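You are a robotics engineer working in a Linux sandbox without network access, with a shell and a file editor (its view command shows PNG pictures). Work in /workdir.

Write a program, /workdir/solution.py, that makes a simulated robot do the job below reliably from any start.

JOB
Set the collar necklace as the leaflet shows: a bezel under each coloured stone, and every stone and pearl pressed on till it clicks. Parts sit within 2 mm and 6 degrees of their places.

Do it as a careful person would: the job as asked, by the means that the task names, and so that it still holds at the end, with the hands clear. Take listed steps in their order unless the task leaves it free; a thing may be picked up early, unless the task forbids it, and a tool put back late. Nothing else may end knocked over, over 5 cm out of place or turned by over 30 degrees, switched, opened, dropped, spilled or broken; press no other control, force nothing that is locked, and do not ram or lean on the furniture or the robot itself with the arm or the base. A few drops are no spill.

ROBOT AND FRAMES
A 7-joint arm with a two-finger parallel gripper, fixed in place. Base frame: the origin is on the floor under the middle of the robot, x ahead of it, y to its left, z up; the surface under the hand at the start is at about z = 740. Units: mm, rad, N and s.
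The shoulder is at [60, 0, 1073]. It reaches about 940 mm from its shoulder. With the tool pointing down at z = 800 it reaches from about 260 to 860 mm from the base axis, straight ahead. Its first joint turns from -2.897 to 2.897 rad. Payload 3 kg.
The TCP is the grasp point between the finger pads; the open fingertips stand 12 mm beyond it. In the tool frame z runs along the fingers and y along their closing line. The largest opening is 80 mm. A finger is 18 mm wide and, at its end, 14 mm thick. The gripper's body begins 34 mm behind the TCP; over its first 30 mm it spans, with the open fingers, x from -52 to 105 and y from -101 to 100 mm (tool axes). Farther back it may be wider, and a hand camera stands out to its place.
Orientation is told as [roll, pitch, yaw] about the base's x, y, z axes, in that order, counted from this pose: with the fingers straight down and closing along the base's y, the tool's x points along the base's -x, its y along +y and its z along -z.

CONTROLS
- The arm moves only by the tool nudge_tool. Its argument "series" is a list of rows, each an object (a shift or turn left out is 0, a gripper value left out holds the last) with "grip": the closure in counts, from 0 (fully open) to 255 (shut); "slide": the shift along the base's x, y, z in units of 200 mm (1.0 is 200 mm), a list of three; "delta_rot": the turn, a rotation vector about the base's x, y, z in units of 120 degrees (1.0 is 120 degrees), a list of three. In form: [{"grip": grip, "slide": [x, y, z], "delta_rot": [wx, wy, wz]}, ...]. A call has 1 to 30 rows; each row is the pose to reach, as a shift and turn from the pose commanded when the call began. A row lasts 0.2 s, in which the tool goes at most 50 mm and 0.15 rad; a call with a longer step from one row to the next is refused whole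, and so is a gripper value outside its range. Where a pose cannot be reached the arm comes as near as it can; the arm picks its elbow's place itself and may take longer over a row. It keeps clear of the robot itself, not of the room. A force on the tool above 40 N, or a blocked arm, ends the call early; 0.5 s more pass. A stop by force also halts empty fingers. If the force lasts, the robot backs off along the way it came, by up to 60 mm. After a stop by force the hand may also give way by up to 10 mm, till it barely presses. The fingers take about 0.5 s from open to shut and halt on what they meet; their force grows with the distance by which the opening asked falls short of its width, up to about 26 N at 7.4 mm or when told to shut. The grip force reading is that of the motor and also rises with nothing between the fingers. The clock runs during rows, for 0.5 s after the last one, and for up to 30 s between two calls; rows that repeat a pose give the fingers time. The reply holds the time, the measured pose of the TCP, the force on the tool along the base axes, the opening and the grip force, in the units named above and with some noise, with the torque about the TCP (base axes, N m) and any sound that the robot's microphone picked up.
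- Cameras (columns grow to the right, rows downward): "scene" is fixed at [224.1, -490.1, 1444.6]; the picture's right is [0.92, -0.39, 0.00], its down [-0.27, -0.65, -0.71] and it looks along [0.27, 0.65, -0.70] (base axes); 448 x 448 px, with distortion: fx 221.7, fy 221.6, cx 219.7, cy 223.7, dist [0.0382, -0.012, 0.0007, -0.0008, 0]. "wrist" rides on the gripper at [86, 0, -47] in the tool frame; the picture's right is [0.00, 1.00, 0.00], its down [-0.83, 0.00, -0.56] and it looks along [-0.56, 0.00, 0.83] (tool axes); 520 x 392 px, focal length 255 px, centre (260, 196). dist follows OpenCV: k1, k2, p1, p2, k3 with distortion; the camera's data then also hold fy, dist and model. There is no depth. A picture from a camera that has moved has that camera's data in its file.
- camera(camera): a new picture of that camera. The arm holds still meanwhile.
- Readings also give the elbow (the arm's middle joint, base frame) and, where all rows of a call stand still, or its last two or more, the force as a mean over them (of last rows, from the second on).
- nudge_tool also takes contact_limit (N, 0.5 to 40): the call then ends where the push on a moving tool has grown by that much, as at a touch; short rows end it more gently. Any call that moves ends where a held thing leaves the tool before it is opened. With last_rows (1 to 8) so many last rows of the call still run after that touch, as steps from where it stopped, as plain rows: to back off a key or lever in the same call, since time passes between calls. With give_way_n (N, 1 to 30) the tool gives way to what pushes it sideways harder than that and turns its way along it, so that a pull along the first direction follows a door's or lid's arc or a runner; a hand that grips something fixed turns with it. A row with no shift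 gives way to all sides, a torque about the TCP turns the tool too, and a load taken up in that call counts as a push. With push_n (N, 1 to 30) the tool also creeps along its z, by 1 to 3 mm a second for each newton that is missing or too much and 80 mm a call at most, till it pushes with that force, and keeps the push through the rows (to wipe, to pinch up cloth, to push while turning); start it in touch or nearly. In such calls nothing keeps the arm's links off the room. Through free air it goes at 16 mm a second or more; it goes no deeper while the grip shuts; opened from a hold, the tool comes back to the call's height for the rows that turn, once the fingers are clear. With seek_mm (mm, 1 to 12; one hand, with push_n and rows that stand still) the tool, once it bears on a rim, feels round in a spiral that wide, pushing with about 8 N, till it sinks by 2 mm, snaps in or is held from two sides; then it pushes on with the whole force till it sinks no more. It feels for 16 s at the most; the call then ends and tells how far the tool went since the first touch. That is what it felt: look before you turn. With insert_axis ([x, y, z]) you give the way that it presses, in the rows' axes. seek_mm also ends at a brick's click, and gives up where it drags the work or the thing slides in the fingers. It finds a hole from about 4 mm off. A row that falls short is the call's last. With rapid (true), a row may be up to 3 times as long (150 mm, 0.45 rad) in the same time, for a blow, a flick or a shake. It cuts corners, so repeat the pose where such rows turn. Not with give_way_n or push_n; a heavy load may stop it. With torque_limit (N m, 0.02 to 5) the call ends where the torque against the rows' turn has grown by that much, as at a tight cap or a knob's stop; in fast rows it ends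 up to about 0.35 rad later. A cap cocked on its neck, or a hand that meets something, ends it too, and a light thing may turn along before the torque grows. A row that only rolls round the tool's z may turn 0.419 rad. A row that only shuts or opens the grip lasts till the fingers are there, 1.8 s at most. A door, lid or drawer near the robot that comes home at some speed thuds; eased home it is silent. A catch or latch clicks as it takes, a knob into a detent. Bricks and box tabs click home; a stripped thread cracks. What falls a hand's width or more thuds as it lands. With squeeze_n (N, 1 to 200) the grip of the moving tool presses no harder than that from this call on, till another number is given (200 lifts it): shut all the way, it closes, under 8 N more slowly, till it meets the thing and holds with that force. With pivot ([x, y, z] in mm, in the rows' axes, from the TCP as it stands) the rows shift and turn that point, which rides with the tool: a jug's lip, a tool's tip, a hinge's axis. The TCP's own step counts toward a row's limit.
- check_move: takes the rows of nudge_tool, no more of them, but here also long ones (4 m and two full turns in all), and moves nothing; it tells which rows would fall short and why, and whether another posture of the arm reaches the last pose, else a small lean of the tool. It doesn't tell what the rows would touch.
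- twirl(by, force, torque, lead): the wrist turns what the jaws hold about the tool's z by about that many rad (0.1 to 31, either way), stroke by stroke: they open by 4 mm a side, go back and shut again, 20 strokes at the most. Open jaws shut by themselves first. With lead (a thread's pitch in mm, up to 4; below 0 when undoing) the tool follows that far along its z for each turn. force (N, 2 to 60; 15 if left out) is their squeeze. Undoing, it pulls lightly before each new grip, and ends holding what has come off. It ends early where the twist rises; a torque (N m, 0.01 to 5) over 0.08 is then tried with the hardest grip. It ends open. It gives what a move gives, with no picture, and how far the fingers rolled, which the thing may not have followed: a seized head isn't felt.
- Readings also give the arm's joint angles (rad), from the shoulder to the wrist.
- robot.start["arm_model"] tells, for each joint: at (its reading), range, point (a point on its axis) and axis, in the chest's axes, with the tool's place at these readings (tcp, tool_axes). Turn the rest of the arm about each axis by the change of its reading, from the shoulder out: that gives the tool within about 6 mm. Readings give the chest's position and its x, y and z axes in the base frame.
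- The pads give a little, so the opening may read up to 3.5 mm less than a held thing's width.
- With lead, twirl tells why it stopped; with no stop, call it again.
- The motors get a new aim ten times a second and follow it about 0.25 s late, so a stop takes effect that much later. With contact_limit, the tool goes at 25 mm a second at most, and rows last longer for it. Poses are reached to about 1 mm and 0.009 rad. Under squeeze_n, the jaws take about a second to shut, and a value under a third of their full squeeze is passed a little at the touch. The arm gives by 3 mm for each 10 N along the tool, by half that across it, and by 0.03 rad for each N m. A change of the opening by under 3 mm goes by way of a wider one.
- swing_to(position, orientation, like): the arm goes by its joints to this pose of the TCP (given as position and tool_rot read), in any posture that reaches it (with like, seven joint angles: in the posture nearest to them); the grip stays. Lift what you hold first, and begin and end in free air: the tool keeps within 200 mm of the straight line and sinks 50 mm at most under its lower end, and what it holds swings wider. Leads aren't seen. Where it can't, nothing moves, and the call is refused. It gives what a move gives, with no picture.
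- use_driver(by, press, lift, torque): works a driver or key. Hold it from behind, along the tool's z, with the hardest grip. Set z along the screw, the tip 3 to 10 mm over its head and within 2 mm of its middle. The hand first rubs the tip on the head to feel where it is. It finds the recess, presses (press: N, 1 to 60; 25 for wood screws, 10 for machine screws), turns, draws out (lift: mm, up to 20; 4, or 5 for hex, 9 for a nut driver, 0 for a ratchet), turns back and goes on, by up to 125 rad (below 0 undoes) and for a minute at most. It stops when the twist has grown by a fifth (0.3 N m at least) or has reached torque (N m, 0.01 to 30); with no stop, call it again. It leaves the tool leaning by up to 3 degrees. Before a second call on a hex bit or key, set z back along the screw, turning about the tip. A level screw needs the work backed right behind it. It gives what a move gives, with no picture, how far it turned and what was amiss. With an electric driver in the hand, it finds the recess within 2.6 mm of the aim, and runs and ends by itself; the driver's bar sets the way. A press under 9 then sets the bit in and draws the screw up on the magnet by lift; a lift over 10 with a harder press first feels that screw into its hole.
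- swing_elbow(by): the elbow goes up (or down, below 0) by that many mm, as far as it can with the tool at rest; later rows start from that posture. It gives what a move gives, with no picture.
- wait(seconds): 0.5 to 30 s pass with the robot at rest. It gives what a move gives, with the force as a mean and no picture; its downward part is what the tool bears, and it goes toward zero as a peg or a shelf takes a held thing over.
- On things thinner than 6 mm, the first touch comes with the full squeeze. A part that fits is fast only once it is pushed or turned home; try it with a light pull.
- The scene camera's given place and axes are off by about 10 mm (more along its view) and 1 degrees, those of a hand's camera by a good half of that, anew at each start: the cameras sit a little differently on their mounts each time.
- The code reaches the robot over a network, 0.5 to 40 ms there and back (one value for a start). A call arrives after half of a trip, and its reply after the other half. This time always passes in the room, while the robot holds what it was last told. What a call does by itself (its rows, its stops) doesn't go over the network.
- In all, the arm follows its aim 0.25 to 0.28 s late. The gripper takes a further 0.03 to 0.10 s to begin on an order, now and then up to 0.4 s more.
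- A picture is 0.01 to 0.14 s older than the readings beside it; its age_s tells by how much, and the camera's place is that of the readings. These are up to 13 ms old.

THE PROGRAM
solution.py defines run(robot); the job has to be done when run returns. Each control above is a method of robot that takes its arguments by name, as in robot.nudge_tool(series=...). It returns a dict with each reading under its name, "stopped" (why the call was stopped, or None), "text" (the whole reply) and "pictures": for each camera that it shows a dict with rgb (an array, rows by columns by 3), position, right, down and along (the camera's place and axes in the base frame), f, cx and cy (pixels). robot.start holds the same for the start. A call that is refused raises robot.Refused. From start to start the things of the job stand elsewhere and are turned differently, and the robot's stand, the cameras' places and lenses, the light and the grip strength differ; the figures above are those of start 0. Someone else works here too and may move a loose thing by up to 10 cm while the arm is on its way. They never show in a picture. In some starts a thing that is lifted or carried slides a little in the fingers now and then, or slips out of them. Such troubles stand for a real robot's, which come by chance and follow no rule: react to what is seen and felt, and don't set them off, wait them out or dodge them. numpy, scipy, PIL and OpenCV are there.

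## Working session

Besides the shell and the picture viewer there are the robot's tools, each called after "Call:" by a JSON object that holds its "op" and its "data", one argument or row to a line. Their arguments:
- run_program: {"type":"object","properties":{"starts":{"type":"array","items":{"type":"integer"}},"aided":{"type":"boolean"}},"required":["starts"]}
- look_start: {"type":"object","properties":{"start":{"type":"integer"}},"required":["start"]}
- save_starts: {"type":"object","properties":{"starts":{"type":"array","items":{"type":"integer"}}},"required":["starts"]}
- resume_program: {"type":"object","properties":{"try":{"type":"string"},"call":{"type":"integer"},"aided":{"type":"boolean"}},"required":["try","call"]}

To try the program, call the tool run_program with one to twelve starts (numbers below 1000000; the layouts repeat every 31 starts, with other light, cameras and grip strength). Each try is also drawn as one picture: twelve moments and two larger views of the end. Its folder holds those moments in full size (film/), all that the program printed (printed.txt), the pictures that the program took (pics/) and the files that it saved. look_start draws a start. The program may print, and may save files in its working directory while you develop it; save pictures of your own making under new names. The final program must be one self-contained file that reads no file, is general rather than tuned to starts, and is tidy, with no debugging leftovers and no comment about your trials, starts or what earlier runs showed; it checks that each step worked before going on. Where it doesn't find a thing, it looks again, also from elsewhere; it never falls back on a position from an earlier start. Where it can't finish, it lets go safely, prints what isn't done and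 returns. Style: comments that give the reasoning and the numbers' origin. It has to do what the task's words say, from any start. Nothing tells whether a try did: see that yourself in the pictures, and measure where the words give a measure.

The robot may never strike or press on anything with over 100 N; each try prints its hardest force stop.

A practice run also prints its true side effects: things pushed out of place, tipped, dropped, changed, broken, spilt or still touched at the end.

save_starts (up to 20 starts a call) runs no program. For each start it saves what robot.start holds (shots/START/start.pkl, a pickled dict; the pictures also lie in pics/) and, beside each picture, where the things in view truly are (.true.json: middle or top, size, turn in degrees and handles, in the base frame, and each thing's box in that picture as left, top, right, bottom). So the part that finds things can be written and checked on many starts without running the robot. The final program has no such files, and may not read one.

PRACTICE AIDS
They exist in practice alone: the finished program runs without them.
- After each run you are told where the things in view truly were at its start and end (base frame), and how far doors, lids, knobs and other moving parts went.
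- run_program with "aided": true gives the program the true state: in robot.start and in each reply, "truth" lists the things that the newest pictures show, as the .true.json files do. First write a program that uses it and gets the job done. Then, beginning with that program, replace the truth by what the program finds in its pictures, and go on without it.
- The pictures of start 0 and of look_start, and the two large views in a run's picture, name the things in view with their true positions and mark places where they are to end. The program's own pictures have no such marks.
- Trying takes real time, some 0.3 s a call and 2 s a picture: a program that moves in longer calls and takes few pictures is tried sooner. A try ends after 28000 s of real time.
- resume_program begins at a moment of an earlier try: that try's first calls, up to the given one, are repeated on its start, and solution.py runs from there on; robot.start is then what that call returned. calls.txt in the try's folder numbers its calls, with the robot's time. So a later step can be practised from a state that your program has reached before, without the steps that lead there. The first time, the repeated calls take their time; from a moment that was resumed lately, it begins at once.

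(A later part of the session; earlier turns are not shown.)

```bash
cd /workdir && sed -n 92,135p runs/033_start48/log.txt | cut -c1-260
```

```text
[ 108  135.4]    call {'contact_limit': 4} pos [-48.2, -101.0, 51.3] F [1.2, 0.2, -0.1] w 25.3 43.7 heard None | None
[ 109  136.2]    call {'contact_limit': 4} pos [-48.0, -98.5, 52.3] F [0.5, -0.8, -0.8] w 25.3 44.0 heard None | None
[ 110  136.9]    call {'contact_limit': 4} pos [-48.5, -99.6, 52.3] F [-0.1, -0.6, -0.2] w 25.3 43.2 heard None | None
[ 111  137.7]    call {'contact_limit': 9} pos [-48.5, -99.9, 46.4] F [-1.3, 1.3, 1.7] w 25.3 43.6 heard None | stopped in row 10: CONTACT
[ 112  140.1]    call {'push_n': 10, 'seek_mm': 3, 'insert_axis': [0, 0, -1]} pos [-48.5, -96.6, 42.0] F [-0.3, 0.2, 0.3] w 25.3 44.4 heard None | stopped in row 3: it sank and bears again, or is held from two sides; the commanded pose is now the measured one
[ 112  150.6]   pressed True off [-0.3, 3.5, 0.9] [-48.5, -96.6, 42.0] yaw 108 lean -1 TRUE bezel d=[1.1, -1.2, 1.5] tilt=6 z=[766.0, 777.0]
[ 115  152.7]   flat True [0.9, -0.5, 0.4] silver bezel [-47.2, -101.3, 29.8] tilt 2 sc 0.97 TRUE bezel d=[0.2, -0.7, 0.1] tilt=0 z=[766.0, 774.0]
[ 115  152.7] == silver bezel 2
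[ 117  157.0]   inspect [-161.0, -262.1, 7.0] 150 1 cpu 0.4 [('silver bezel', 1.14, 15)]
[ 117  157.0]   grasp FINE ('[-152.1, -280.4, 19.0] yaw 26 lean 0', 46.0)
[ 119  159.3]   study silver bezel [-161.0, -262.5, 7.1] tilt 16 sc 0.87 TRUE bezel d=[-0.5, 0.0, -0.1] tilt=14 z=[739.0, 755.0] 2
[ 119  159.3]   grasp FINE ('[-169.3, -244.0, 18.5] yaw 16 lean 16', 46.0)
[ 121  161.4]    call {'contact_limit': 4} pos [-169.0, -243.1, 18.9] F [0.0, -0.4, 1.1] w 73.7 0.0 heard None | None
[ 122  162.5]    call {} pos [-169.1, -242.7, 21.5] F [-2.1, 0.3, 6.4] w 0.0 33.7 heard None | stopped in row 1: the force on the tool passed its limit at 40 N (the readings are from after the stop); the commanded pose is now the measured one
[ 123  165.2] !! silver bezel for stud 2: the fingers shut to 0 mm, not 27
[ 126  168.3]   inspect [-161.0, -262.5, 0.0] 250 1 cpu 0.6 [('silver bezel', 0.95, 0)]
[ 126  168.3] == silver bezel 2
[ 129  174.7]   untwist [-1.005, -0.545, 1.194, 2.217, 0.436, 1.442, -0.393] -> [0.319, -0.173, 0.017, 2.241, 0.003, 1.332, -0.002] err [-0.   0.2  0. ] None
[ 131  177.1]   inspect [-163.1, -240.5, 3.5] 150 1 cpu 0.4 [('silver bezel', 1.19, 0)]
[ 131  177.1]   grasp FINE ('[-163.0, -220.0, 14.0] yaw -0 lean 0', 46.0)
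[ 133  179.0]   study silver bezel [-163.1, -240.1, 4.0] tilt 2 sc 0.94 TRUE bezel d=[-0.4, -0.3, -0.1] tilt=0 z=[740.0, 747.0] 2
[ 133  179.0]   grasp FINE ('[-163.2, -220.1, 14.5] yaw -0 lean 0', 46.0)
[ 135  180.7]    call {'contact_limit': 4} pos [-163.2, -220.7, 26.2] F [-1.6, -0.2, 0.0] w 73.3 0.0 heard None | None
[ 136  181.4]    call {'contact_limit': 4} pos [-162.0, -221.0, 13.8] F [-0.6, -0.6, -0.1] w 73.3 0.1 heard None | None
[ 137  182.6]    call {'contact_limit': 4} pos [-164.2, -220.2, 13.9] F [0.1, 0.4, -0.7] w 73.3 0.0 heard None | None
[ 138  184.6]   holds 25.7 off [-0.9, -0.0, 10.0] axis [-0.0, 0.04, -1.0] true=True
[ 139  187.8]   over TRUE bezel d=[-0.3, -2.3, -0.8] tilt=0 z=[795.0, 802.0]
[ 140  187.8]   collar 0.34 [ 0.2 -0.4] 0.0
[ 141  187.8]    call {'contact_limit': 4} pos [-103.1, -41.5, 52.7] F [-0.1, 0.8, 0.1] w 25.7 43.9 heard None | None
[ 142  189.3]    call {'contact_limit': 4} pos [-104.2, -41.8, 51.4] F [-0.2, 0.6, -0.9] w 25.7 44.3 heard None | None
[ 143  190.0]    call {'contact_limit': 9} pos [-104.8, -41.8, 39.9] F [0.5, 2.6, 4.7] w 25.7 44.0 heard None | None
[ 143  192.6]   pressed True off [-0.7, 0.2, -0.1] [-104.4, -41.9, 39.0] yaw 80 lean 0 TRUE bezel d=[-0.5, -1.9, 0.5] tilt=0 z=[766.0, 773.0]
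[ 146  195.5]   flat True [-0.6, -0.6, 0.0] silver bezel [-104.5, -41.5, 29.5] tilt 0 sc 0.94 TRUE bezel d=[0.1, -1.3, 0.5] tilt=0 z=[766.0, 773.0]
[ 146  195.5] == silver bezel 4
[ 148  199.2]   inspect [-34.4, 325.8, 10.0] 150 1 cpu 0.3 [('silver bezel', 1.01, 1)]
[ 148  199.2]   grasp FINE ('[-35.1, 305.4, 20.3] yaw -0 lean 1', 46.0)
[ 150  201.0]   study silver bezel [-34.7, 325.4, 10.0] tilt 2 sc 0.97 TRUE bezel d=[-1.0, 0.0, -0.0] tilt=0 z=[746.0, 753.0] 2
[ 150  201.0]   grasp FINE ('[-34.8, 305.4, 20.5] yaw -0 lean 0', 46.0)
[ 152  203.2]    call {'contact_limit': 4} pos [-34.6, 305.1, 32.0] F [0.4, 0.0, 0.0] w 73.4 0.1 heard None | None
[ 153  204.7]    call {'contact_limit': 4} pos [-34.4, 304.2, 20.8] F [0.2, 0.0, -0.8] w 73.4 0.2 heard None | None
[ 154  207.2]   holds 25.6 off [0.4, 0.0, 11.1] axis [-0.0, 0.04, -1.0] true=True
[ 155  210.4]   over TRUE bezel d=[0.6, -0.9, 0.2] tilt=0 z=[793.0, 801.0]
[ 156  210.4]   collar 0.41 [-0.6 -1.2] 0.0
[ 157  210.4]    call {'contact_limit': 4} pos [-103.1, 41.5, 51.9] F [-0.4, 1.0, -0.3] w 25.6 44.1 heard None | None
```

```bash
cd /workdir && sed -n 1,420p solution.py
```

```text
"""Sets the collar necklace: seven bezels, a coloured stone on each, and four pearls, in the leaflet's order.

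1. The collar is found, and its eleven bare studs serve to calibrate the hand camera on its mount.
2. The bench is surveyed. The leaflet, the bead boards and the parts go into a height map, against which
   every grasp and every route is checked.
3. Each part is looked at again from close by, where a model of its outline gives its place and tilt. It is
   taken along its axis; one that lies too far over is first stood up on a free spot.
4. Over the stud one more picture checks the collar's place. A stone or pearl is pressed till it clicks; a
   bezel is laid on, and a picture checks that it lies flat.
5. A part that slips, has been moved or doesn't go on is looked for, and its step is tried again.

Lengths are in mm and angles in rad, unless a name or a comment says degrees.
"""
from functools import cached_property

import cv2
import numpy as np
from scipy import ndimage
from scipy.optimize import least_squares
from scipy.spatial.transform import Rotation

UP = np.array([0.0, 0.0, 1.0])
DEG = np.pi / 180


# ---------------------------------------------------------------------------------------------
# Geometry
# ---------------------------------------------------------------------------------------------

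def wrap(angle):
    return (angle + np.pi) % (2 * np.pi) - np.pi


def unit(vectors):
    return vectors / np.maximum(np.linalg.norm(vectors, axis=-1, keepdims=True), 1e-9)


def heading(angle):
    """The level unit vector(s) at this angle from the base's x."""
    angle = np.asarray(angle, float)
    return np.stack([np.cos(angle), np.sin(angle), np.zeros_like(angle)], -1)


def grid(*axes):
    """Every combination of the axes' values, one to a row."""
    return np.stack(np.meshgrid(*axes, indexing="ij"), -1).reshape(-1, len(axes))


def read(image, pixels):
    """The image at a 2-d array of pixels; 0 outside it. OpenCV takes 32766 rows at most."""
    pixels = pixels.astype(np.float32)
    return np.concatenate([cv2.remap(image, pixels[k:k + 30000], None, cv2.INTER_LINEAR)
                           for k in range(0, len(pixels), 30000)])


def tool_axes(yaw, lean):
    """The tool's x, y, z as columns. The hand camera looks toward yaw; a lean above 0 swings
    the fingertips that way too, about the closing line."""
    yaw, lean = np.broadcast_arrays(np.asarray(yaw, float), np.asarray(lean, float))
    y = heading(yaw + np.pi / 2)
    z = heading(yaw) * np.sin(lean)[..., None] - UP * np.cos(lean)[..., None]
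    return np.stack([np.cross(y, z), y, z], -1)


class Frame:
    """A level frame on the bench: u points away from the person at work, v to their left."""

    def __init__(self, x, y, z, yaw):
        self.origin, self.yaw = np.array([x, y, z], float), float(yaw)
        self.axes = np.column_stack([heading(yaw), heading(yaw + np.pi / 2), UP])

    def to_base(self, local):
        return self.origin + np.asarray(local, float) @ self.axes.T

    def to_local(self, points):
        return (np.asarray(points, float) - self.origin) @ self.axes


# Corners of a finger in the tool's axes, y counted outward from its pad. It is 18 by 14 mm at its
# end, 12 mm beyond the TCP, and thickens toward the gripper's body, 34 mm behind the TCP.
TIP = 12.0
FINGER = np.array([(x * wide, y * thick, z) for wide, thick, z in ((9, 14, TIP), (9, 16, -6), (11, 28, -34))
                   for x in (-1, 1) for y in (0, 1)], float)


def both_fingers(points, opening):
    return [(points + [0, opening / 2, 0]) * [1, side, 1] for side in (-1, 1)]


class View:
    """A picture with its camera. mount is the camera's error on its mount: a shift (mm) and a
    rotation vector, both in the camera's own axes. hand is (TCP, tool axes, opening)."""

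    def __init__(self, picture, mount=np.zeros(6), hand=None):
        self.hand = hand
        self.rgb = np.ascontiguousarray(picture["rgb"])
        left, _, right = np.linalg.svd(np.column_stack([picture[k] for k in ("right", "down", "along")]))
        self.given = np.array(picture["position"], float), left @ right
        self.focal = np.array([picture["f"], picture.get("fy", picture["f"])])
        self.centre = np.array([picture["cx"], picture["cy"]])
        self.radial = picture.get("dist", [0.0, 0.0])[:2]
        self.set_mount(mount)

    def set_mount(self, mount):
        position, axes = self.given
        self.eye = position + axes @ mount[:3]
        self.axes = axes @ Rotation.from_rotvec(mount[3:6]).as_matrix()

    def project(self, points):
        """Pixels of base-frame points; what is behind the camera lands far outside."""
        seen = (points - self.eye) @ self.axes
        flat = np.clip(seen[..., :2] / np.maximum(seen[..., 2:], 1e-3), -2, 2)
        if self.radial[0]:
            r2 = (flat ** 2).sum(-1, keepdims=True)
            flat = flat * (1 + self.radial[0] * r2 + self.radial[1] * r2 ** 2)
        return flat * self.focal + self.centre

    def scale(self, point):
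        """Pixels to a mm at that point."""
        return self.focal[0] / max((point - self.eye) @ self.axes[:, 2], 1.0)

    def shows(self, pixels, border=0):
        rows, columns = self.rgb.shape[:2]
        x, y = pixels[..., 0], pixels[..., 1]
        return (x >= border) & (x <= columns - 1 - border) & (y >= border) & (y <= rows - 1 - border)

    def unhidden(self, margin=4):
        """1 where the picture shows the room, 0 on the fingers and that many pixels round them."""
        mask = np.ones(self.rgb.shape[:2], np.float32)
        if self.hand:
            position, axes, opening = self.hand
            for finger in both_fingers(FINGER, opening):
                cv2.fillConvexPoly(mask, cv2.convexHull(self.project(position + finger @ axes.T).astype(np.int32)), 0)
        return cv2.erode(mask, np.ones((2 * margin + 1,) * 2, np.uint8))

    def sample(self, image, points):
        """The image at a 2-d array of base-frame points; 0 outside the picture."""
        return read(image, self.project(points))

    def sees(self, point, radius):
        """Is a disc of that radius round the point in the picture and clear of the fingers?"""
        return self.sample(self.room, point + radius * heading([np.arange(8) * np.pi / 4])).min() > 0.99

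    @cached_property
    def room(self):
        return self.unhidden(2)

    @cached_property
    def edges(self):
        """The direction of each pixel's colour edge as (cos, sin) of twice its angle. Its length is near 1
        on the crest of any sharp edge, in shadow or in light, and small on grain and on soft shadows."""
        rgb = cv2.GaussianBlur(self.rgb.astype(np.float32), (0, 0), 0.7)
        gx, gy = (cv2.Scharr(rgb, -1, dx, 1 - dx, scale=1 / 32) for dx in (1, 0))
        doubled = np.dstack([(gx * gx - gy * gy).mean(2), 2 * (gx * gy).mean(2)])
        strength = np.sqrt(np.linalg.norm(doubled, axis=2)) + 1e-6
        crest = cv2.dilate(strength, np.ones((5, 5), np.uint8))
        faint = 0.02 * (cv2.blur(rgb.mean(2), (7, 7)) + 30)
        edges = doubled / (strength * (crest + faint))[..., None]
        return (edges - 0.7 * cv2.GaussianBlur(edges, (0, 0), 2.0)) * (1.6 * self.room)[..., None]

    def log_grey(self):
        """In logarithms a shadow only adds a constant; the offset keeps the grain in the dark small."""
        return np.log(self.rgb.astype(np.float32).mean(2) + 12)


# ---------------------------------------------------------------------------------------------
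# The collar
# ---------------------------------------------------------------------------------------------

# Measured in overhead pictures. The collar's frame has its origin in the middle of the neck ring,
# at the height of the bench top. Angles count from the collar's front (-u) toward +v.
BENCH_Z = 740.0
BLOCK_BOX = (-143, 70, -130, 130)
BLOCK_TOP, PLATE_TOP, STUD_MIDDLE, STUD_TOP = 24.0, 26.0, 28.8, 34.5
RING_RADIUS = 64
PLATE_EDGE = [(0, 133), (20, 133), (40, 133), (60, 132), (70, 130), (75, 124), (80, 114), (85, 98), (90, 66)]
STUD_PLACES = [(111.7, 21.5 * k) for k in range(-3, 4)] + [(79.8, a) for a in (-53.7, -17.0, 17.0, 53.7)]


def on_collar(radius, degrees, height=0.0):
    return np.array([-radius * np.cos(degrees * DEG), radius * np.sin(degrees * DEG), height])


STUDS = np.array([on_collar(radius, degrees, STUD_MIDDLE) for radius, degrees in STUD_PLACES])


def collar_template(yaw, cell, half):
    """The dark crescent on its pale block from above (rows along x, columns along y), and its mask."""
    def draw(image, local, value):
        corners = Frame(0, 0, 0, yaw).to_base(local)[:, 1::-1] / cell + half
        cv2.fillPoly(image, [np.round(corners * 16).astype(np.int32)], value, shift=4)

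    mask = np.zeros((2 * half + 1,) * 2, np.float32)
    u0, u1, v0, v1 = BLOCK_BOX
    draw(mask, [(u0, v0, 0), (u1, v0, 0), (u1, v1, 0), (u0, v1, 0)], 1.0)
    image = np.ones_like(mask)
    outline = [on_collar(r, -a) for a, r in PLATE_EDGE[::-1]] + [on_collar(r, a) for a, r in PLATE_EDGE]
    draw(image, outline + [on_collar(RING_RADIUS, a) for a in range(90, -91, -15)], 0.0)
    return cv2.GaussianBlur(image, (0, 0), 0.7), mask


def match_collar(view):
    """The likeliest place of the collar in one picture, within the arm's reach: (correlation, Frame)."""
    cell, half = 8.0, 25
    xs, ys = np.arange(-300, 1100, cell), np.arange(-1050, 1050, cell)
    plane = grid(xs, ys, [BENCH_Z + PLATE_TOP]).reshape(len(xs), len(ys), 3)
    grey = cv2.GaussianBlur(view.log_grey(), (0, 0), 0.8)
    shown = np.floor(view.sample(view.unhidden(15), plane) + 0.01)
    top = view.sample(grey - grey.mean(), plane) * shown
    reach = np.hypot(plane[..., 0], plane[..., 1])
    best = 0.0, None
    for yaw in np.arange(-120, 121, 7.5) * DEG:
        pattern, mask = collar_template(yaw, cell, half)

        def total(image, kernel):
            return cv2.filter2D(image, -1, kernel * mask, borderType=cv2.BORDER_CONSTANT)

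        # Correlation over the shown cells alone, so that a collar cut by the picture's edge counts.
        n = np.maximum(total(shown, 1), 1)
        a, b = total(top, 1) / n, total(shown, pattern) / n
        spread = (total(top * top, 1) / n - a * a + 0.01) * (total(shown, pattern ** 2) / n - b * b + 0.01)
        score = (total(top, pattern) / n - a * b) / np.sqrt(np.maximum(spread, 1e-6)) * np.sqrt(n / mask.sum())
        # The collar's front is toward the robot's side of the bench.
        facing = plane[..., :2] @ heading(yaw)[:2] > 0.3 * reach
        score[~facing | (reach < 300) | (reach > 950)] = 0
        i, j = np.unravel_index(score.argmax(), score.shape)
        if score[i, j] > best[0]:
            best = float(score[i, j]), Frame(xs[i], ys[j], BENCH_Z, yaw)
    return best


def goldness(view):
    """High on yellow metal, about 0 on the blue plate and in its white glare."""
    rgb = cv2.GaussianBlur(view.rgb.astype(np.float32), (0, 0), 0.7)
    return (rgb[..., :2].mean(2) - rgb[..., 2]) / (rgb.mean(2) + 25)


def match_studs(view, guess, degrees):
    """Slides the stud pattern round a rough guess and turns it by up to so many degrees: (how gold the
    mean stud is, Frame). The height is searched too; it stands in for the camera's error along its view."""
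    cell, half = 2.0, 110
    steps = np.arange(-half, half + 1) * cell
    ring = np.zeros((11, 11), np.uint8)
    cv2.circle(ring, (5, 5), 4, 1)
    gold, best = goldness(view), (0.0, guess)
    for lift in range(-21, 22, 7):
        plane = grid(steps, steps, [STUD_MIDDLE + lift]).reshape(len(steps), len(steps), 3)
        top = cv2.GaussianBlur(view.sample(gold, guess.to_base(plane)), (0, 0), 0.8)
        # A stud is golder than everything 8 mm from it, which the rim and the ring are not.
        spots = cv2.dilate(top - cv2.dilate(top, ring), np.ones((2, 2), np.uint8))
        for turn in np.arange(-degrees, degrees + 1, 1.5) * DEG:
            cells = np.round(Frame(0, 0, 0, turn).to_base(STUDS)[:, :2] / cell).astype(int) + half
            stack = np.array([spots[i - 25:i + 26, j - 25:j + 26] for i, j in cells])
            score = np.clip(stack, 0, 0.3).mean(0)
            i, j = np.unravel_index(score.argmax(), score.shape)
            if score[i, j] > best[0]:
                origin = guess.to_base([(i - 25.5) * cell, (j - 25.5) * cell, lift])
                best = float(score[i, j]), Frame(*origin, guess.yaw + turn)
    return best


def find_studs(view, collar, slack, among=range(len(STUDS))):
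    """{stud: pixel of its middle} for the bare studs seen within slack mm of where they should be."""
    gold, found = goldness(view), {}
    for stud in among:
        point = collar.to_base(STUDS[stud])
        pixel, scale = view.project(point), view.scale(point)
        half = int((7 + slack) * scale) + 2
        if not view.shows(pixel, half + 1):
            continue
        x, y = np.round(pixel).astype(int)
        patch = gold[y - half:y + half + 1, x - half:x + half + 1]
        plate, metal = np.percentile(patch, 25), np.sort(patch, axis=None)[-int(15 * scale ** 2) - 1]
        if metal - plate < 0.25:
            continue
        fine = cv2.resize(patch, None, fx=4, fy=4, interpolation=cv2.INTER_CUBIC)
        blobs = ndimage.binary_fill_holes(fine > plate + 0.45 * (metal - plate)).astype(np.uint8)
        _, _, stats, middles = cv2.connectedComponentsWithStats(blobs)
        for (left, top, width, height, area), middle in zip(stats[1:], middles[1:]):
            whole = min(left, top) > 0 and max(left + width, top + height) < len(fine)
            # A stud's outline (a 9.5 mm flange and its post) covers about 80 square mm.
            if whole and 50 < area / (4 * scale) ** 2 < 125:
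                found[stud] = np.array([x, y]) - half + (middle + 0.5) / 4 - 0.5
    return found


def adjust(sightings, collar, mount):
    """The camera's mount and the collar's frame that best explain all [(view, studs found)]:
    (mount, collar, median error in pixels)."""
    def errors(x):
        frame, rows = Frame(*x[6:]), []
        for view, found in sightings:
            view.set_mount(x[:6])
            rows += [view.project(frame.to_base(STUDS[stud])) - pixel for stud, pixel in found.items()]
        # The stated tolerances and bench height keep the first, still ambiguous, views in bounds.
        return np.concatenate(rows + [x[:3] / 25, x[3:6] / 0.04, [(x[8] - BENCH_Z) / 0.4]])

    fit = least_squares(errors, np.r_[mount, collar.origin, collar.yaw], loss="soft_l1", f_scale=0.4,
                        x_scale=[1, 1, 1, 0.005, 0.005, 0.005, 1, 1, 1, 0.01])
    return fit.x[:6], Frame(*fit.x[6:]), float(np.median(np.abs(errors(fit.x)[:-7])))


# ---------------------------------------------------------------------------------------------
# The bead boards, the leaflet, and what the hand must keep clear of
# ---------------------------------------------------------------------------------------------

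BOARD_HALF, BOARD_TOP = 105.0, 6.0
# The leaflet is an A3 sheet leaning back on a stand; its frame is at the middle of its lower edge.
SHEET_HALF, SHEET_LENGTH, SHEET_LEAN, STAND_DEPTH = 210.0, 306.0, 30 * DEG, 195.0
# On the sheet, as (to the left, up): the middles of its eight drawn collars, and its ruled lines.
DRAWN_COLLARS = [(150, 180), (50, 180), (-50, 180), (-148, 180), (150, 47), (50, 47), (-50, 60), (-150, 52)]
RULED_UP, RULED_ACROSS = (-201, -100.7, 0, 100.7, 201), (10, 141.5)
# The bench's front edge, and how far it is free to either side: beyond, a wall stands to the right and a
# basket to the left, whose contents reach less than 100 mm high.
FRONT_EDGE, FREE_HALF_WIDTH, BASKET_TOP = -196, 650, 100


def contrast(views, collar, places, dark, pale, limit=0.5):
    """How much darker the points `dark` are than their partners in `pale`, for a thing standing at
    each of the places (u, v, turn) in the collar's frame. A pair counts up to limit; hidden, as 0."""
    u, v = heading(collar.yaw + places[:, 2:]), heading(collar.yaw + places[:, 2:] + np.pi / 2)
    origins = collar.to_base(places * [1, 1, 0])[:, None]
    points = [(origins + u * p[:, :1] + v * p[:, 1:2] + UP * p[:, 2:]).astype(np.float32) for p in (dark, pale)]
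    total = 0
    for view in views:
        image = np.dstack([cv2.GaussianBlur(view.log_grey(), (0, 0), 0.8), view.unhidden()])
        a, b = (view.sample(image, p) for p in points)
        total = total + (np.clip(b[..., 0] - a[..., 0], -limit, limit) * (a[..., 1] * b[..., 1] > 0.99)).mean(1)
    return total / len(views)


def best_place(score, middle, rounds):
    """A grid search over (u, v, turn); each round is (half range, step) in mm and in degrees."""
    for half, step, half_turn, step_turn in rounds:
        shifts = np.arange(-half, half + 0.01, step)
        places = middle + grid(shifts, shifts, np.arange(-half_turn, half_turn + 0.01, step_turn) * DEG)
        scores = score(places, step)
        middle = places[scores.argmax()]
    return middle, float(scores.max())


def find_leaflet(views, collar):
    """(Frame, contrast) of the leaflet behind the collar: roughly by its dark drawings, then by its lines."""
    def on_sheet(points):
        w, s = np.reshape(points, (-1, 2)).T
        return np.column_stack([s * np.sin(SHEET_LEAN), w, s * np.cos(SHEET_LEAN)])

    def scorer(dark, pale, limit=0.5):
        return lambda places, _: contrast(views, collar, places, on_sheet(dark), on_sheet(pale), limit)

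    drawn = np.array(DRAWN_COLLARS)[:, None]
    place, score = best_place(scorer(drawn + [(-30, 5), (-12, -7), (12, -7), (30, 5)],
                                     drawn + [(-10, 24), (-25, -28), (25, -28), (10, 24)]),
                              np.array([220.0, 0, 0]), [(200, 12.5, 35, 5), (15, 3, 6, 1)])
    upright, level = grid(RULED_UP, [20, 100, 155, 228]), grid(np.arange(-175, 176, 50), RULED_ACROSS)
    lines = np.vstack([upright, upright, level, level])
    beside = np.vstack([upright - [4, 0], upright + [4, 0], level - [0, 4], level + [0, 4]])
    place, _ = best_place(scorer(lines, beside, 0.06), place, [(18, 1.5, 6, 0.5)])
    return Frame(*collar.to_base(place * [1, 1, 0]), collar.yaw + place[2]), score


def find_board(views, collar, side):
    """(Frame, contrast) of the dark square to that side (1 left, -1 right) of the setting block."""
    def square_outline(half):
        along = np.linspace(-90, 90, 6)
        return np.array([(*p, BOARD_TOP) for t in along for s in (-half, half) for p in ((s, t), (t, s))])

    def score(places, step):
        # The dark felt ends 1 mm short of the board's edge. Across so few mm a soft shadow changes little.
        gap = max(step, 0.6)
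        return contrast(views, collar, places, square_outline(BOARD_HALF - 1 - gap),
                        square_outline(BOARD_HALF - 1 + gap), 0.3)

    # The search runs outward from where a board would touch the block.
    place, found = best_place(score, np.array([-30.0, 310.0 * side, 0]),
                              [(90, 4, 12, 2), (4, 1, 2, 0.5), (1, 0.25, 0.5, 0.25)])
    return Frame(*collar.to_base(place * [1, 1, 0]), collar.yaw + place[2]), found


def spread(xs, ys, zs):
    return grid(np.linspace(*xs), np.linspace(*ys), zs)


# The hand's underside in the tool's axes, too dense for a pearl to pass between: the gripper's body,
# the camera on its stalk, and both again higher up with the wrist, for the leaflet that stands tall.
HAND_BODY = np.vstack([spread((-52, 52, 7), (-101, 101, 15), [-34]), spread((70, 105, 3), (-24, 24, 5), [-34]),
                       spread((-52, 105, 5), (-101, 101, 7), [-100]), spread((-70, 70, 4), (-70, 70, 4), [-200])])


class HeightMap:
    """The height of whatever stands on the bench, in cells of 1 mm in the collar's frame."""
    LOW = np.array([-350, -750])

    def __init__(self, collar):
        self.collar = collar
        self.heights = np.zeros((900, 1500), np.float32)
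        self.widened = {}

    def cells(self, points):
        cells = np.round(self.collar.to_local(points)[..., :2] - self.LOW).astype(int)
        return np.clip(cells, 0, np.array(self.heights.shape) - 1)

    def add(self, points, top):
        """Raises the convex hull of the points (base frame) to that height over the bench."""
        cells = self.cells(points)
        low, high = cells.min(0), cells.max(0) + 1
        window = self.heights[low[0]:high[0], low[1]:high[1]]
        hull = cv2.convexHull((cells - low)[:, ::-1].astype(np.int32))
        np.maximum(window, cv2.fillConvexPoly(np.zeros_like(window), hull, float(top)), out=window)
        self.widened = {}

    def add_box(self, frame, u0, u1, v0, v1, top):
        self.add(frame.to_base(grid([u0, u1], [v0, v1], [0])), top)

    def add_disc(self, middle, radius, top):
        self.add(middle + radius * heading(np.arange(0, 360, 22.5) * DEG), top)

    def with_parts(self, parts):
        other = HeightMap(self.collar)
        other.heights = self.heights.copy()
```

```bash
cd /workdir && sed -n 420,860p solution.py
```

```text
        other.heights = self.heights.copy()
        for part in parts:
            other.add(part.rims(), part.centre[2] + part.shape.extent(part.axis[2]) - self.collar.origin[2])
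        return other

    def under(self, points, margin=0):
        """The z (base frame) of what lies under the points, with everything taken that many mm wider
        on all sides (or narrower, below 0)."""
        if margin not in self.widened:
            disc = cv2.getStructuringElement(cv2.MORPH_ELLIPSE, (2 * abs(margin) + 1,) * 2)
            self.widened[margin] = (cv2.dilate if margin > 0 else cv2.erode)(self.heights, disc)
        cells = self.cells(points)
        return self.widened[margin][cells[..., 0], cells[..., 1]] + self.collar.origin[2]

    def clearance(self, positions, axes, points, margin):
        """The least height of these tool points over the map, for each pose."""
        placed = positions[..., None, :] + points @ np.swapaxes(axes, -1, -2)
        return (placed[..., 2] - self.under(placed, margin)).min(-1)

    def in_sight(self, eyes, target):
        """For each eye: does nothing stand between it and the target?"""
        rays = target + unit(eyes - target)[..., None, :] * np.arange(12, 150, 4)[:, None]
        return (rays[..., 2] > self.under(rays)).all(-1)


def fixed_things(collar, boards, leaflet):
    """The map without the parts."""
    things = HeightMap(collar)
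    for board in boards:
        things.add_box(board, -BOARD_HALF, BOARD_HALF, -BOARD_HALF, BOARD_HALF, BOARD_TOP)
    things.add_box(collar, -145, 74, -135, 135, BLOCK_TOP)
    outline = [on_collar(r, -a) for a, r in PLATE_EDGE[::-1]] + [on_collar(r, a) for a, r in PLATE_EDGE]
    things.add(collar.to_base(outline), PLATE_TOP)
    for angle in range(0, 360, 3):
        things.add_disc(collar.to_base(on_collar(RING_RADIUS, angle)), 2.5, PLATE_TOP + 2)
    # The block's wooden stops, beside the collar and behind it.
    for box in ((-50, -23, 124, 136), (-50, -23, -136, -124), (59, 72, -46, 46)):
        things.add_box(collar, *box, 32)
    for stud in collar.to_base(STUDS):
        things.add_disc(stud, 4.8, PLATE_TOP + 2)
        things.add_disc(stud, 2.6, STUD_TOP)
    # The leaflet as a ramp, taken 4 mm too large for the error of its fit.
    for up in np.arange(0, SHEET_LENGTH, 6):
        things.add_box(leaflet, up * np.sin(SHEET_LEAN) - 4, STAND_DEPTH, -SHEET_HALF - 4, SHEET_HALF + 4,
                       (up + 6) * np.cos(SHEET_LEAN))
    for side, top in ((-1, 600), (1, BASKET_TOP)):
        things.add_box(collar, -350, 550, side * FREE_HALF_WIDTH, side * 750, top)
    return things


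# ---------------------------------------------------------------------------------------------
# The parts and how they are seen
# ---------------------------------------------------------------------------------------------

class Shape:
    """A cylinder with a dome that begins at its shoulder, and circles (radius, height, side) that show
    on its top (side 1) or its underside (side -1). Heights count from its underside; grip is that of
    the fingertips when it is set."""

    def __init__(self, radius, shoulder, height, grip, circles=()):
        self.radius, self.shoulder, self.height, self.grip, self.circles = radius, shoulder, height, grip, circles
        self.is_bezel = shoulder == height

    def extent(self, cosine):
        """How far it reaches from its centre in a direction whose angle with its axis has that cosine."""
        sine = np.sqrt(np.maximum(1 - cosine ** 2, 0))
        rim = self.radius * sine + np.where(cosine > 0, self.shoulder - self.height / 2, -self.height / 2) * cosine
        return np.maximum(rim, self.height / 2 * cosine)


# Sizes as measured in close pictures. The fingertips stay 2 mm over the plate, or 3 mm over the bezel's rim.
BEZEL = Shape(13.5, 6.9, 6.9, 2.0, [(10.8, 5.6, 1), (5.0, 2.3, 1), (5.0, 0.0, -1)])
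LARGE_BEZEL = Shape(16.5, 6.9, 6.9, 2.0, [(13.7, 5.8, 1), (5.0, 2.4, 1), (5.0, 0.0, -1)])
STONE, LARGE_STONE, PEARL = Shape(9.8, 13.7, 17.0, 7.3), Shape(12.7, 14.3, 18.0, 7.3), Shape(7.35, 10.4, 13.0, 3.0)
# Each kind's shape and tint (see tint_of). A lamp's colour cast shifts a tint by about 0.05.
KINDS = {"large gold bezel": (LARGE_BEZEL, (0.40, 0.055)), "gold bezel": (BEZEL, (0.40, 0.055)),
         "silver bezel": (BEZEL, (0.07, 0.005)), "red stone": (LARGE_STONE, (0.42, -0.21)),
         "teal stone": (STONE, (-0.16, 0.15)), "orange stone": (STONE, (0.46, -0.03)),
         "purple stone": (STONE, (-0.03, -0.19)), "pearl": (PEARL, (0.09, 0.005))}


def cone(axis, degrees, count):
    """That many directions, at that angle all round the axis."""
    first = unit(np.cross(axis, [0.8, 0.6, 0.01]))
    around = heading(np.arange(count) * 2 * np.pi / count)[:, :2] @ np.array([first, np.cross(axis, first)])
    return axis * np.cos(degrees * DEG) + around * np.sin(degrees * DEG)


def square(half, step):
    return grid(*[np.arange(-half, half + 0.01, step)] * 2, [0.0])


class Part:
    """foot is the point under its centre, at the height of its lowest point."""

    def __init__(self, kind, foot, axis=UP, score=0.0):
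        self.kind, self.shape, self.foot, self.axis, self.score = kind, KINDS[kind][0], foot, axis, score
        self.centre = foot + self.shape.extent(-axis[2]) * UP
        self.tilt = np.arccos(np.clip(axis[2], -1, 1))

    def ring(self, radius, height):
        return self.centre + (height - self.shape.height / 2) * self.axis + radius * cone(self.axis, 90, 16)

    def covers(self, centre):
        """Is that too near for another part's centre?"""
        return np.hypot(*(centre - self.centre)[:2]) < self.shape.radius + 6

    def recall_gold(self, earlier):
        """Glare can make gold look like silver, but nothing makes silver look like gold."""
        if self.kind == "silver bezel" and any(p.kind == "gold bezel" and p.covers(self.centre) for p in earlier):
            self.kind = "gold bezel"

    def is_edge_on(self, eye):
        """Is it a bezel that shows little of its circles from there?"""
        return self.shape.is_bezel and abs(unit(eye - self.centre) @ self.axis) < 0.45

    def shows_in(self, view, slack=0.6):
        """The score of its outline in that one view, which may be so many mm out."""
        return edge_scores(self.shape, view, self.centre[None], self.axis[None], square(slack, 0.3)).max()

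    def colour_error(self, views):
        face = np.vstack([self.ring(r * self.shape.radius, 0.7 * self.shape.shoulder) for r in (0.5, 0.7)])
        return off_colour(self.kind, tint_of(views, face))

    def rims(self):
        return np.vstack([self.ring(self.shape.radius, height) for height in (0, self.shape.shoulder)])


def outline(shape, centres, axes, eye, count):
    """Where the part shows edges from that eye, for each pose: points, and the stretch of edge that
    each stands for as a vector (0 where it is hidden). It is worked out with x toward the eye."""
    toward = eye - centres
    rise = (toward * axes).sum(1, keepdims=True)
    front = unit(toward - rise * axes + 1e-6)
    level = np.maximum((toward * front).sum(1, keepdims=True), 1e-3)
    radius, dome = shape.radius, shape.height - shape.shoulder + 1e-6
    # The line of sight grazes the wall at x = wall, and the dome (a paraboloid) at x = brow.
    wall = np.minimum(radius ** 2 / level, radius)
    brow = np.clip(-rise * radius ** 2 / (2 * dome * level), -radius, radius)
    angles = (np.arange(count) + 0.5) * 2 * np.pi / count
    cos, sin, n = np.cos(angles), np.sin(angles), count // 8

    def circle(r, height, weight):
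        arc = weight * r * 2 * np.pi / count
        return r * cos, r * sin, height, -sin * arc, cos * arc, 0

    # A crease inside the silhouette is fainter than the silhouette, and counts half.
    near = radius * cos > wall
    pieces = [circle(radius, shape.shoulder, np.where(near, np.where(brow > wall, 1, 0.5), radius * cos > brow)),
              circle(radius, 0, np.where(near, np.where(rise > 0, 1, 0.5), rise < 0))]
    pieces += [circle(r, height, np.clip(4 * side * rise / np.hypot(rise, level) - 0.6, 0, 1))
               for r, height, side in shape.circles]
    pieces.append((wall, np.sqrt(radius ** 2 - wall ** 2) * np.repeat([-1, 1], n),
                   np.tile(np.arange(n) + 0.5, 2) * shape.shoulder / n, 0, 0, shape.shoulder / n))
    step = np.sqrt(radius ** 2 - brow ** 2) / n
    y = (np.arange(-n, n) + 0.5) * step
    pieces.append((brow, y, shape.height - dome * (brow ** 2 + y ** 2) / radius ** 2,
                   0, step, -2 * dome * y * step / radius ** 2))
    local = np.concatenate([np.stack(np.broadcast_arrays(*piece, rise)[:6], -1) for piece in pieces], 1)
    frames = np.stack([front, np.cross(axes, front), axes], 1)
    return (centres - axes * shape.height / 2)[:, None] + local[..., :3] @ frames, local[..., 3:] @ frames


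def edge_scores(shape, view, centres, axes, shifts, count=24):
    """For each pose (rows) and each small shift of it (columns): how much of the picture's edges the
    outline explains, in circumferences of the part. Where an edge is under 0.15, it counts against."""
    points, runs = outline(shape, centres, axes, view.eye, count)
    shown = np.abs(runs).sum((0, 2)) > 1e-3
    points, runs = points[:, shown], runs[:, shown]
    pixels = view.project(points)
    x, y = np.moveaxis(view.project(points + runs * 0.1) - pixels, -1, 0)
    middle = centres.mean(0)
    length, whole = np.hypot(x, y) + 1e-9, 0.1 * 2 * np.pi * shape.radius * view.scale(middle)
    weights = np.stack([y * y - x * x, -2 * x * y], -1) / (length * whole)[..., None]
    slides = (view.project(middle + shifts) - view.project(middle)).astype(np.float32)
    places = pixels.astype(np.float32)[:, None] + slides[:, None]
    edges = read(view.edges, places.reshape(-1, pixels.shape[1], 2)).reshape(len(axes), len(shifts), -1)
    found = (edges @ weights.reshape(len(axes), -1, 1).astype(np.float32))[..., 0]
    return found - 0.15 * length.sum(1, keepdims=True) / whole


def best_parts(kind, views, foot, axes, shifts, keep=1, count=24):
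    """The best shift for each of the best few axes. Upright is by far the commonest way to lie, and
    a bezel on its head the rarest, so a tilt must earn its keep."""
    shape = KINDS[kind][0]
    centres = foot + shape.extent(-axes[:, 2:]) * UP
    scores = np.mean([edge_scores(shape, view, centres, axes, shifts, count) for view in views], 0)
    scores -= np.interp(axes[:, 2:], [-1, -0.5, -0.1, 0, 0.1, 0.99, 1],
                        [0.15 if shape.is_bezel else 0.05, 0.07, 0.07, 0.02, 0.07, 0.03, 0])
    return [Part(kind, foot + shifts[scores[k].argmax()], axes[k], float(scores[k].max()))
            for k in np.argsort(-scores.max(1))[:keep]]


def refined(part, views, *rounds, rises=(0,)):
    """Climbs to the nearest best pose; each round is a step in mm and one in degrees. rises are the
    steps in height that are tried."""
    for step, turn in rounds:
        axes = np.vstack([part.axis, cone(part.axis, turn, 6), cone(part.axis, 2 * turn, 12)])
        if part.tilt < 12 * DEG:
            axes = np.vstack([UP, axes])
        elif abs(part.axis[2]) < 0.2:
            axes = np.vstack([unit(axes[:7] * [1, 1, 0]), axes])
        part, = best_parts(part.kind, views, part.foot, axes, step * grid(range(-3, 4), range(-3, 4), rises))
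    return part


def socket_shows(part, views):
    """Above 0 where the underside of a stone faces the camera and its socket is dark, as it must be;
    below 0 where it is not. This tells the two ends apart, whose outlines are much alike."""
    if part.shape.is_bezel:
        return 0.0
    facing = np.array([np.clip(-2.5 * unit(view.eye - part.centre) @ part.axis - 0.75, 0, 1) for view in views])
    rings = np.array([part.ring(1.2, 0), part.ring(5.3, 0)])
    hole, face = np.array([np.median(view.sample(view.rgb, rings).max(2), 1) for view in views]).T
    # A socket is about half as bright as the face round it.
    return facing @ np.clip(0.7 - hole / (face + 1), -0.15, 0.15) / max(facing.sum(), 1)


def unlikely_rest(part, ground):
    """A penalty for a pose that cuts into the ground, floats over it, or is tilted with no edge to lean on."""
    rims = part.rims()
    # Edges are known to 3 mm.
    low, high = ground.under(rims, -3), ground.under(rims, 3)
    leans = 6 * DEG < part.tilt < 75 * DEG or 105 * DEG < part.tilt < 160 * DEG
    return (0.3 * ((low - rims[:, 2]).max() > 2) + 0.15 * (part.foot[2] - high.max() > 2)
            + 0.15 * (leans and high.max() - part.foot[2] < 1.5))


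def fit_part(kind, views, guess, doubt, ground):
    """The best resting pose within doubt mm of the guess: upright, with one side on an edge, on its
    side or on its head. On or against the block it may be propped at any tilt and height; two views
    tell which."""
    is_bezel = KINDS[kind][0].is_bezel
    heights, cells = np.unique(ground.under(guess + square(16, 2)), return_counts=True)
    propped = heights.max() > ground.collar.origin[2] + BLOCK_TOP - 1
    tilts = [(12, 6), (24, 12), (180, 1)] + ([] if is_bezel else [(90, 24)])
    if propped:
        tilts += [(38, 14), (53, 18), (68, 20), (82, 22), (112, 20), (135, 16), (160, 10)]
    tilted, starts = np.vstack([cone(UP, *tilt) for tilt in tilts]), []
    for z in heights[np.argsort(-cells)[:2]]:
        for axes, keep in ((UP[None], 1), (tilted, 3)):
            starts += best_parts(kind, views, np.r_[guess[:2], z], axes, square(doubt, 0.8), keep, 16)

    def judged(part, *rounds):
        part = refined(part, views, *rounds, rises=(-3, 0, 3) if propped and len(views) > 1 else (0,))
        part.score += socket_shows(part, views) - unlikely_rest(part, ground)
        return part

    best = max((judged(part, (0.4, 4)) for part in starts), key=lambda part: part.score)
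    ends = [best] if is_bezel else [best, judged(Part(kind, best.foot, -best.axis), (0.6, 5))]
    return max((judged(part, (0.25, 2.5), (0.12, 1.2)) for part in ends), key=lambda part: part.score)


def tint_of(views, points):
    """(red against blue, green against both) at the points. Glare only pales a colour, so the view
    with the strongest one counts. None if it blinds every view: red and green are then both at their limit."""
    tints = []
    for view in views:
        rgb = view.sample(view.rgb, points[None])[0] + 4.0
        r, g, b = np.median(rgb / rgb.sum(1, keepdims=True), 0)
        if np.median(rgb[:, :2].min(1)) < 245:
            tints.append(np.array([r - b, (2 * g - r - b) / np.sqrt(3)]))
    return max(tints, key=lambda tint: np.hypot(tint[0] - 0.07, tint[1]), default=None)


def off_colour(kind, tint):
    """A penalty that is 0 within the spread of that kind's tint, and 0.3 at the next kind's."""
    if tint is None:
        # Only metal and pearls blind the camera. A small bezel counts as silver till it is seen to be gold,
        # and its halo makes it look larger than it is.
        return {"silver bezel": 0.0, "pearl": 0.0, "large gold bezel": 0.15}.get(kind, 0.3)
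    return max(0.0, 2 * np.hypot(*(tint - KINDS[kind][1]) * [1, 2]) - 0.2)


def too_dull(part, views):
    """A penalty for a pearl that is no brighter than its surroundings: a board's corner, or a bezel's hole."""
    ratios = []
    for view in views:
        round_sight = cone(unit(view.eye - part.centre), 90, 16)
        shades = view.sample(view.rgb, part.centre + np.array([4 * round_sight, 14 * round_sight])).mean(2)
        inside, outside = np.percentile(shades, 70, axis=1)
        ratios.append(inside / (outside + 1))
    return np.clip(1.0 - max(ratios), 0, 0.4)


def lopsided(part, views):
    """A penalty for a part with no edge in one quarter of its outline: the straight edges and corners
    of the block too easily make up the rest of a pearl, or of a bezel seen edge on."""
    weakest = []
    for view in views:
        points, runs = (a[0] for a in outline(part.shape, part.centre[None], part.axis[None], view.eye, 48))
        pixels = view.project(points)
        x, y = (view.project(points + runs * 0.1) - pixels).T
        length, edges = np.hypot(x, y) + 1e-9, read(view.edges, pixels[None])[0]
        found = (edges[:, 0] * (y * y - x * x) - edges[:, 1] * 2 * x * y) / length
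        quarters = heading(np.arange(0, 360, 15) * DEG)[:, :2] @ unit(pixels - view.project(part.centre)).T > 0.707
        weakest.append((quarters @ found / (quarters @ length + 1e-9)).min())
    return 2 * max(0.28 - max(weakest), 0)


def identify(views, guess, doubt, ground):
    """The part that best explains what the views show at the guess (a centre)."""
    tint = tint_of(views, guess + np.vstack([r * cone(UP, 90, 12) for r in (6.5, 8)]))
    parts = [fit_part(kind, views, guess, doubt, ground)
             for kind in sorted(KINDS, key=lambda kind: off_colour(kind, tint))[:3]]
    for part in parts:
        part.score -= part.colour_error(views)
        if part.shape is PEARL:
            part.score -= too_dull(part, views)
        if part.shape is PEARL or part.shape.is_bezel and part.tilt > 30 * DEG:
            part.score -= lopsided(part, views)
    return max(parts, key=lambda part: part.score * np.sqrt(part.shape.radius))


def views_of(views, ground, point, radius):
    """The three nearest views that show the point and so many mm round it."""
    views = [view for view in views if view.sees(point, radius) and ground.in_sight(view.eye, point + 4 * UP)]
    return sorted(views, key=lambda view: np.linalg.norm(view.eye - point))[:3]


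def tiles_at(ground, middles, highest):
    """Tiles, 32 mm square, round the middles: one on each level of the ground that fills a tenth of the
    square and is no higher than that over the bench."""
    tiles = []
    for middle in middles[ground.collar.to_local(middles)[:, 0] > FRONT_EDGE - 16]:
        levels, cells = np.unique(ground.under(middle + square(16, 4) @ ground.collar.axes.T), return_counts=True)
        tiles += [np.r_[middle[:2], z] for z in levels[(cells > 8) & (levels < ground.collar.origin[2] + highest)]]
    return tiles


def likely_places(views, ground, tiles):
    """Centres in the tiles where a view shows something like an upright part, the likeliest first.
    The outline is worked out once for each tile and slid over it."""
    rows = []
    for tile in tiles:
        for view in views_of(views, ground, tile + 6 * UP, 0)[:2]:
            # An edge's crest is about 1.5 pixels wide.
            shifts = square(16, np.clip(1.5 / view.scale(tile), 0.8, 2)) @ ground.collar.axes.T
            shifts = shifts[ground.under(tile + shifts, -3) < tile[2] + 8]
            for shape in (BEZEL, LARGE_BEZEL, STONE, LARGE_STONE, PEARL):
                centre = tile + UP * shape.height / 2
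                scores = edge_scores(shape, view, centre[None], UP[None], shifts, 16)[0]
                rows += [(scores[k], *(centre + shifts[k])) for k in np.argsort(-scores)[:30] if scores[k] > 0.13]
    places = []
    for _, *centre in sorted(rows, reverse=True):
        if all(np.hypot(*(centre - other)[:2]) > 16 for other in places):
            places.append(np.array(centre))
    return places


def find_parts(views, ground, tiles):
    """All the parts in the tiles. Real ones score 0.25 to 1.2; shadows and corners, mostly under 0.2."""
    found = []
    for place in likely_places(views, ground, tiles):
        near = views_of(views, ground, place, 12)
        if near and not any(part.covers(place) for part in found if part.score > 0.4):
            found.append(identify(near, place, 6, ground))
    return [part for part in found if part.score > 0.18]


def distinct(found):
    """Of finds that overlap, the one that explains the most edge."""
    parts = []
    for part in sorted(found, key=lambda part: -part.score * np.sqrt(part.shape.radius)):
        if not any(other.covers(part.centre) for other in parts):
            parts.append(part)
    return parts


# What shows of a bare stud, each with the height of its underside over the bench.
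FLANGE, POST = (Shape(4.3, 1.0, 1.0, 0), PLATE_TOP + 1.2), (Shape(2.1, 5.4, 6.7, 0), PLATE_TOP + 2)


def fit_collar(view, collar, landmarks, half, step, turns):
    """(score, Frame) where the landmarks, as [(shape, centre in the collar's frame)], best fit the view."""
    shifts, best = square(half, step), (0.0, collar)
    seen = [(shape, centre) for shape, centre in landmarks if view.sees(collar.to_base(centre), shape.radius)]
    for turn in turns if seen else ():
        turned = Frame(*collar.origin, collar.yaw + turn)
        scores = np.mean([edge_scores(shape, view, turned.to_base(centre)[None], UP[None], shifts)[0]
                          for shape, centre in seen], 0)
        if scores.max() > best[0]:
            best = float(scores.max()), Frame(*(collar.origin + shifts[scores.argmax()]), turned.yaw)
    return best


# ---------------------------------------------------------------------------------------------
# The arm
# ---------------------------------------------------------------------------------------------

# The hand camera's stated place in the tool's axes, and the angle of its view to the fingers.
CAMERA_AT = np.array([86.0, 0.0, -47.0])
CAMERA_SLANT = 34.2 * DEG
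# Just inside the limits of nudge_tool: 50 mm and 0.15 rad a row, 30 rows a call.
ROW_SHIFT, ROW_TURN, CALL_ROWS = 48.0, 0.144, 30
# Upper arm and forearm together are this long (from the arm model). An easy stretch leaves room to correct a pose.
FULL_STRETCH, EASY_STRETCH = 719, 705


class Pose:
    """yaw and lean are those of tool_axes. Only a stop leaves the hand with a roll, about its heading."""

    def __init__(self, position, yaw, lean=0.0, roll=0.0):
        self.position, self.yaw, self.lean = np.array(position, float), float(yaw), float(lean)
        self.angles = np.array([yaw, lean, roll])
        self.axes = Rotation.from_rotvec(roll * heading(yaw)).as_matrix() @ tool_axes(yaw, lean)

    def shifted(self, shift):
        return Pose(self.position + shift, *self.angles)

    def at_height(self, z):
        return self.shifted((z - self.position[2]) * UP)

    def steps_to(self, goal, step=ROW_SHIFT):
        """Evenly spaced poses up to the goal, each within one row's limits of the one before."""
        shift, turn = goal.position - self.position, goal.angles - self.angles
        n = int(np.ceil(max(np.linalg.norm(shift) / step, np.linalg.norm(turn) / ROW_TURN, 1e-6)))
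        return [Pose(self.position + shift * t, *(self.angles + turn * t)) for t in np.arange(1, n + 1) / n]


def camera_pose(target, distance, slant, yaw, lean=0.0):
    """The pose whose camera sees the target from that distance, along a ray slanting toward yaw."""
    eye = target - distance * tool_axes(yaw, slant)[:, 2]
    return Pose(eye - tool_axes(yaw, lean) @ CAMERA_AT, yaw, lean)


class Arm:
    """Rows count from the commanded pose, which no reading tells, so it is tracked here."""

    def __init__(self, robot):
        self.robot, self.reading = robot, robot.start
        self.mount = np.zeros(6)
        self.counts, self.clicks = 0, 0
        self.aim = self.measured(robot.start["tool_rot"][2])
        joints = robot.start["arm_model"]["point"]
        self.shoulder = np.array(robot.start["chest position"]) + joints[0]

    @property
    def position(self):
        return np.array(self.reading["position"], float)
```

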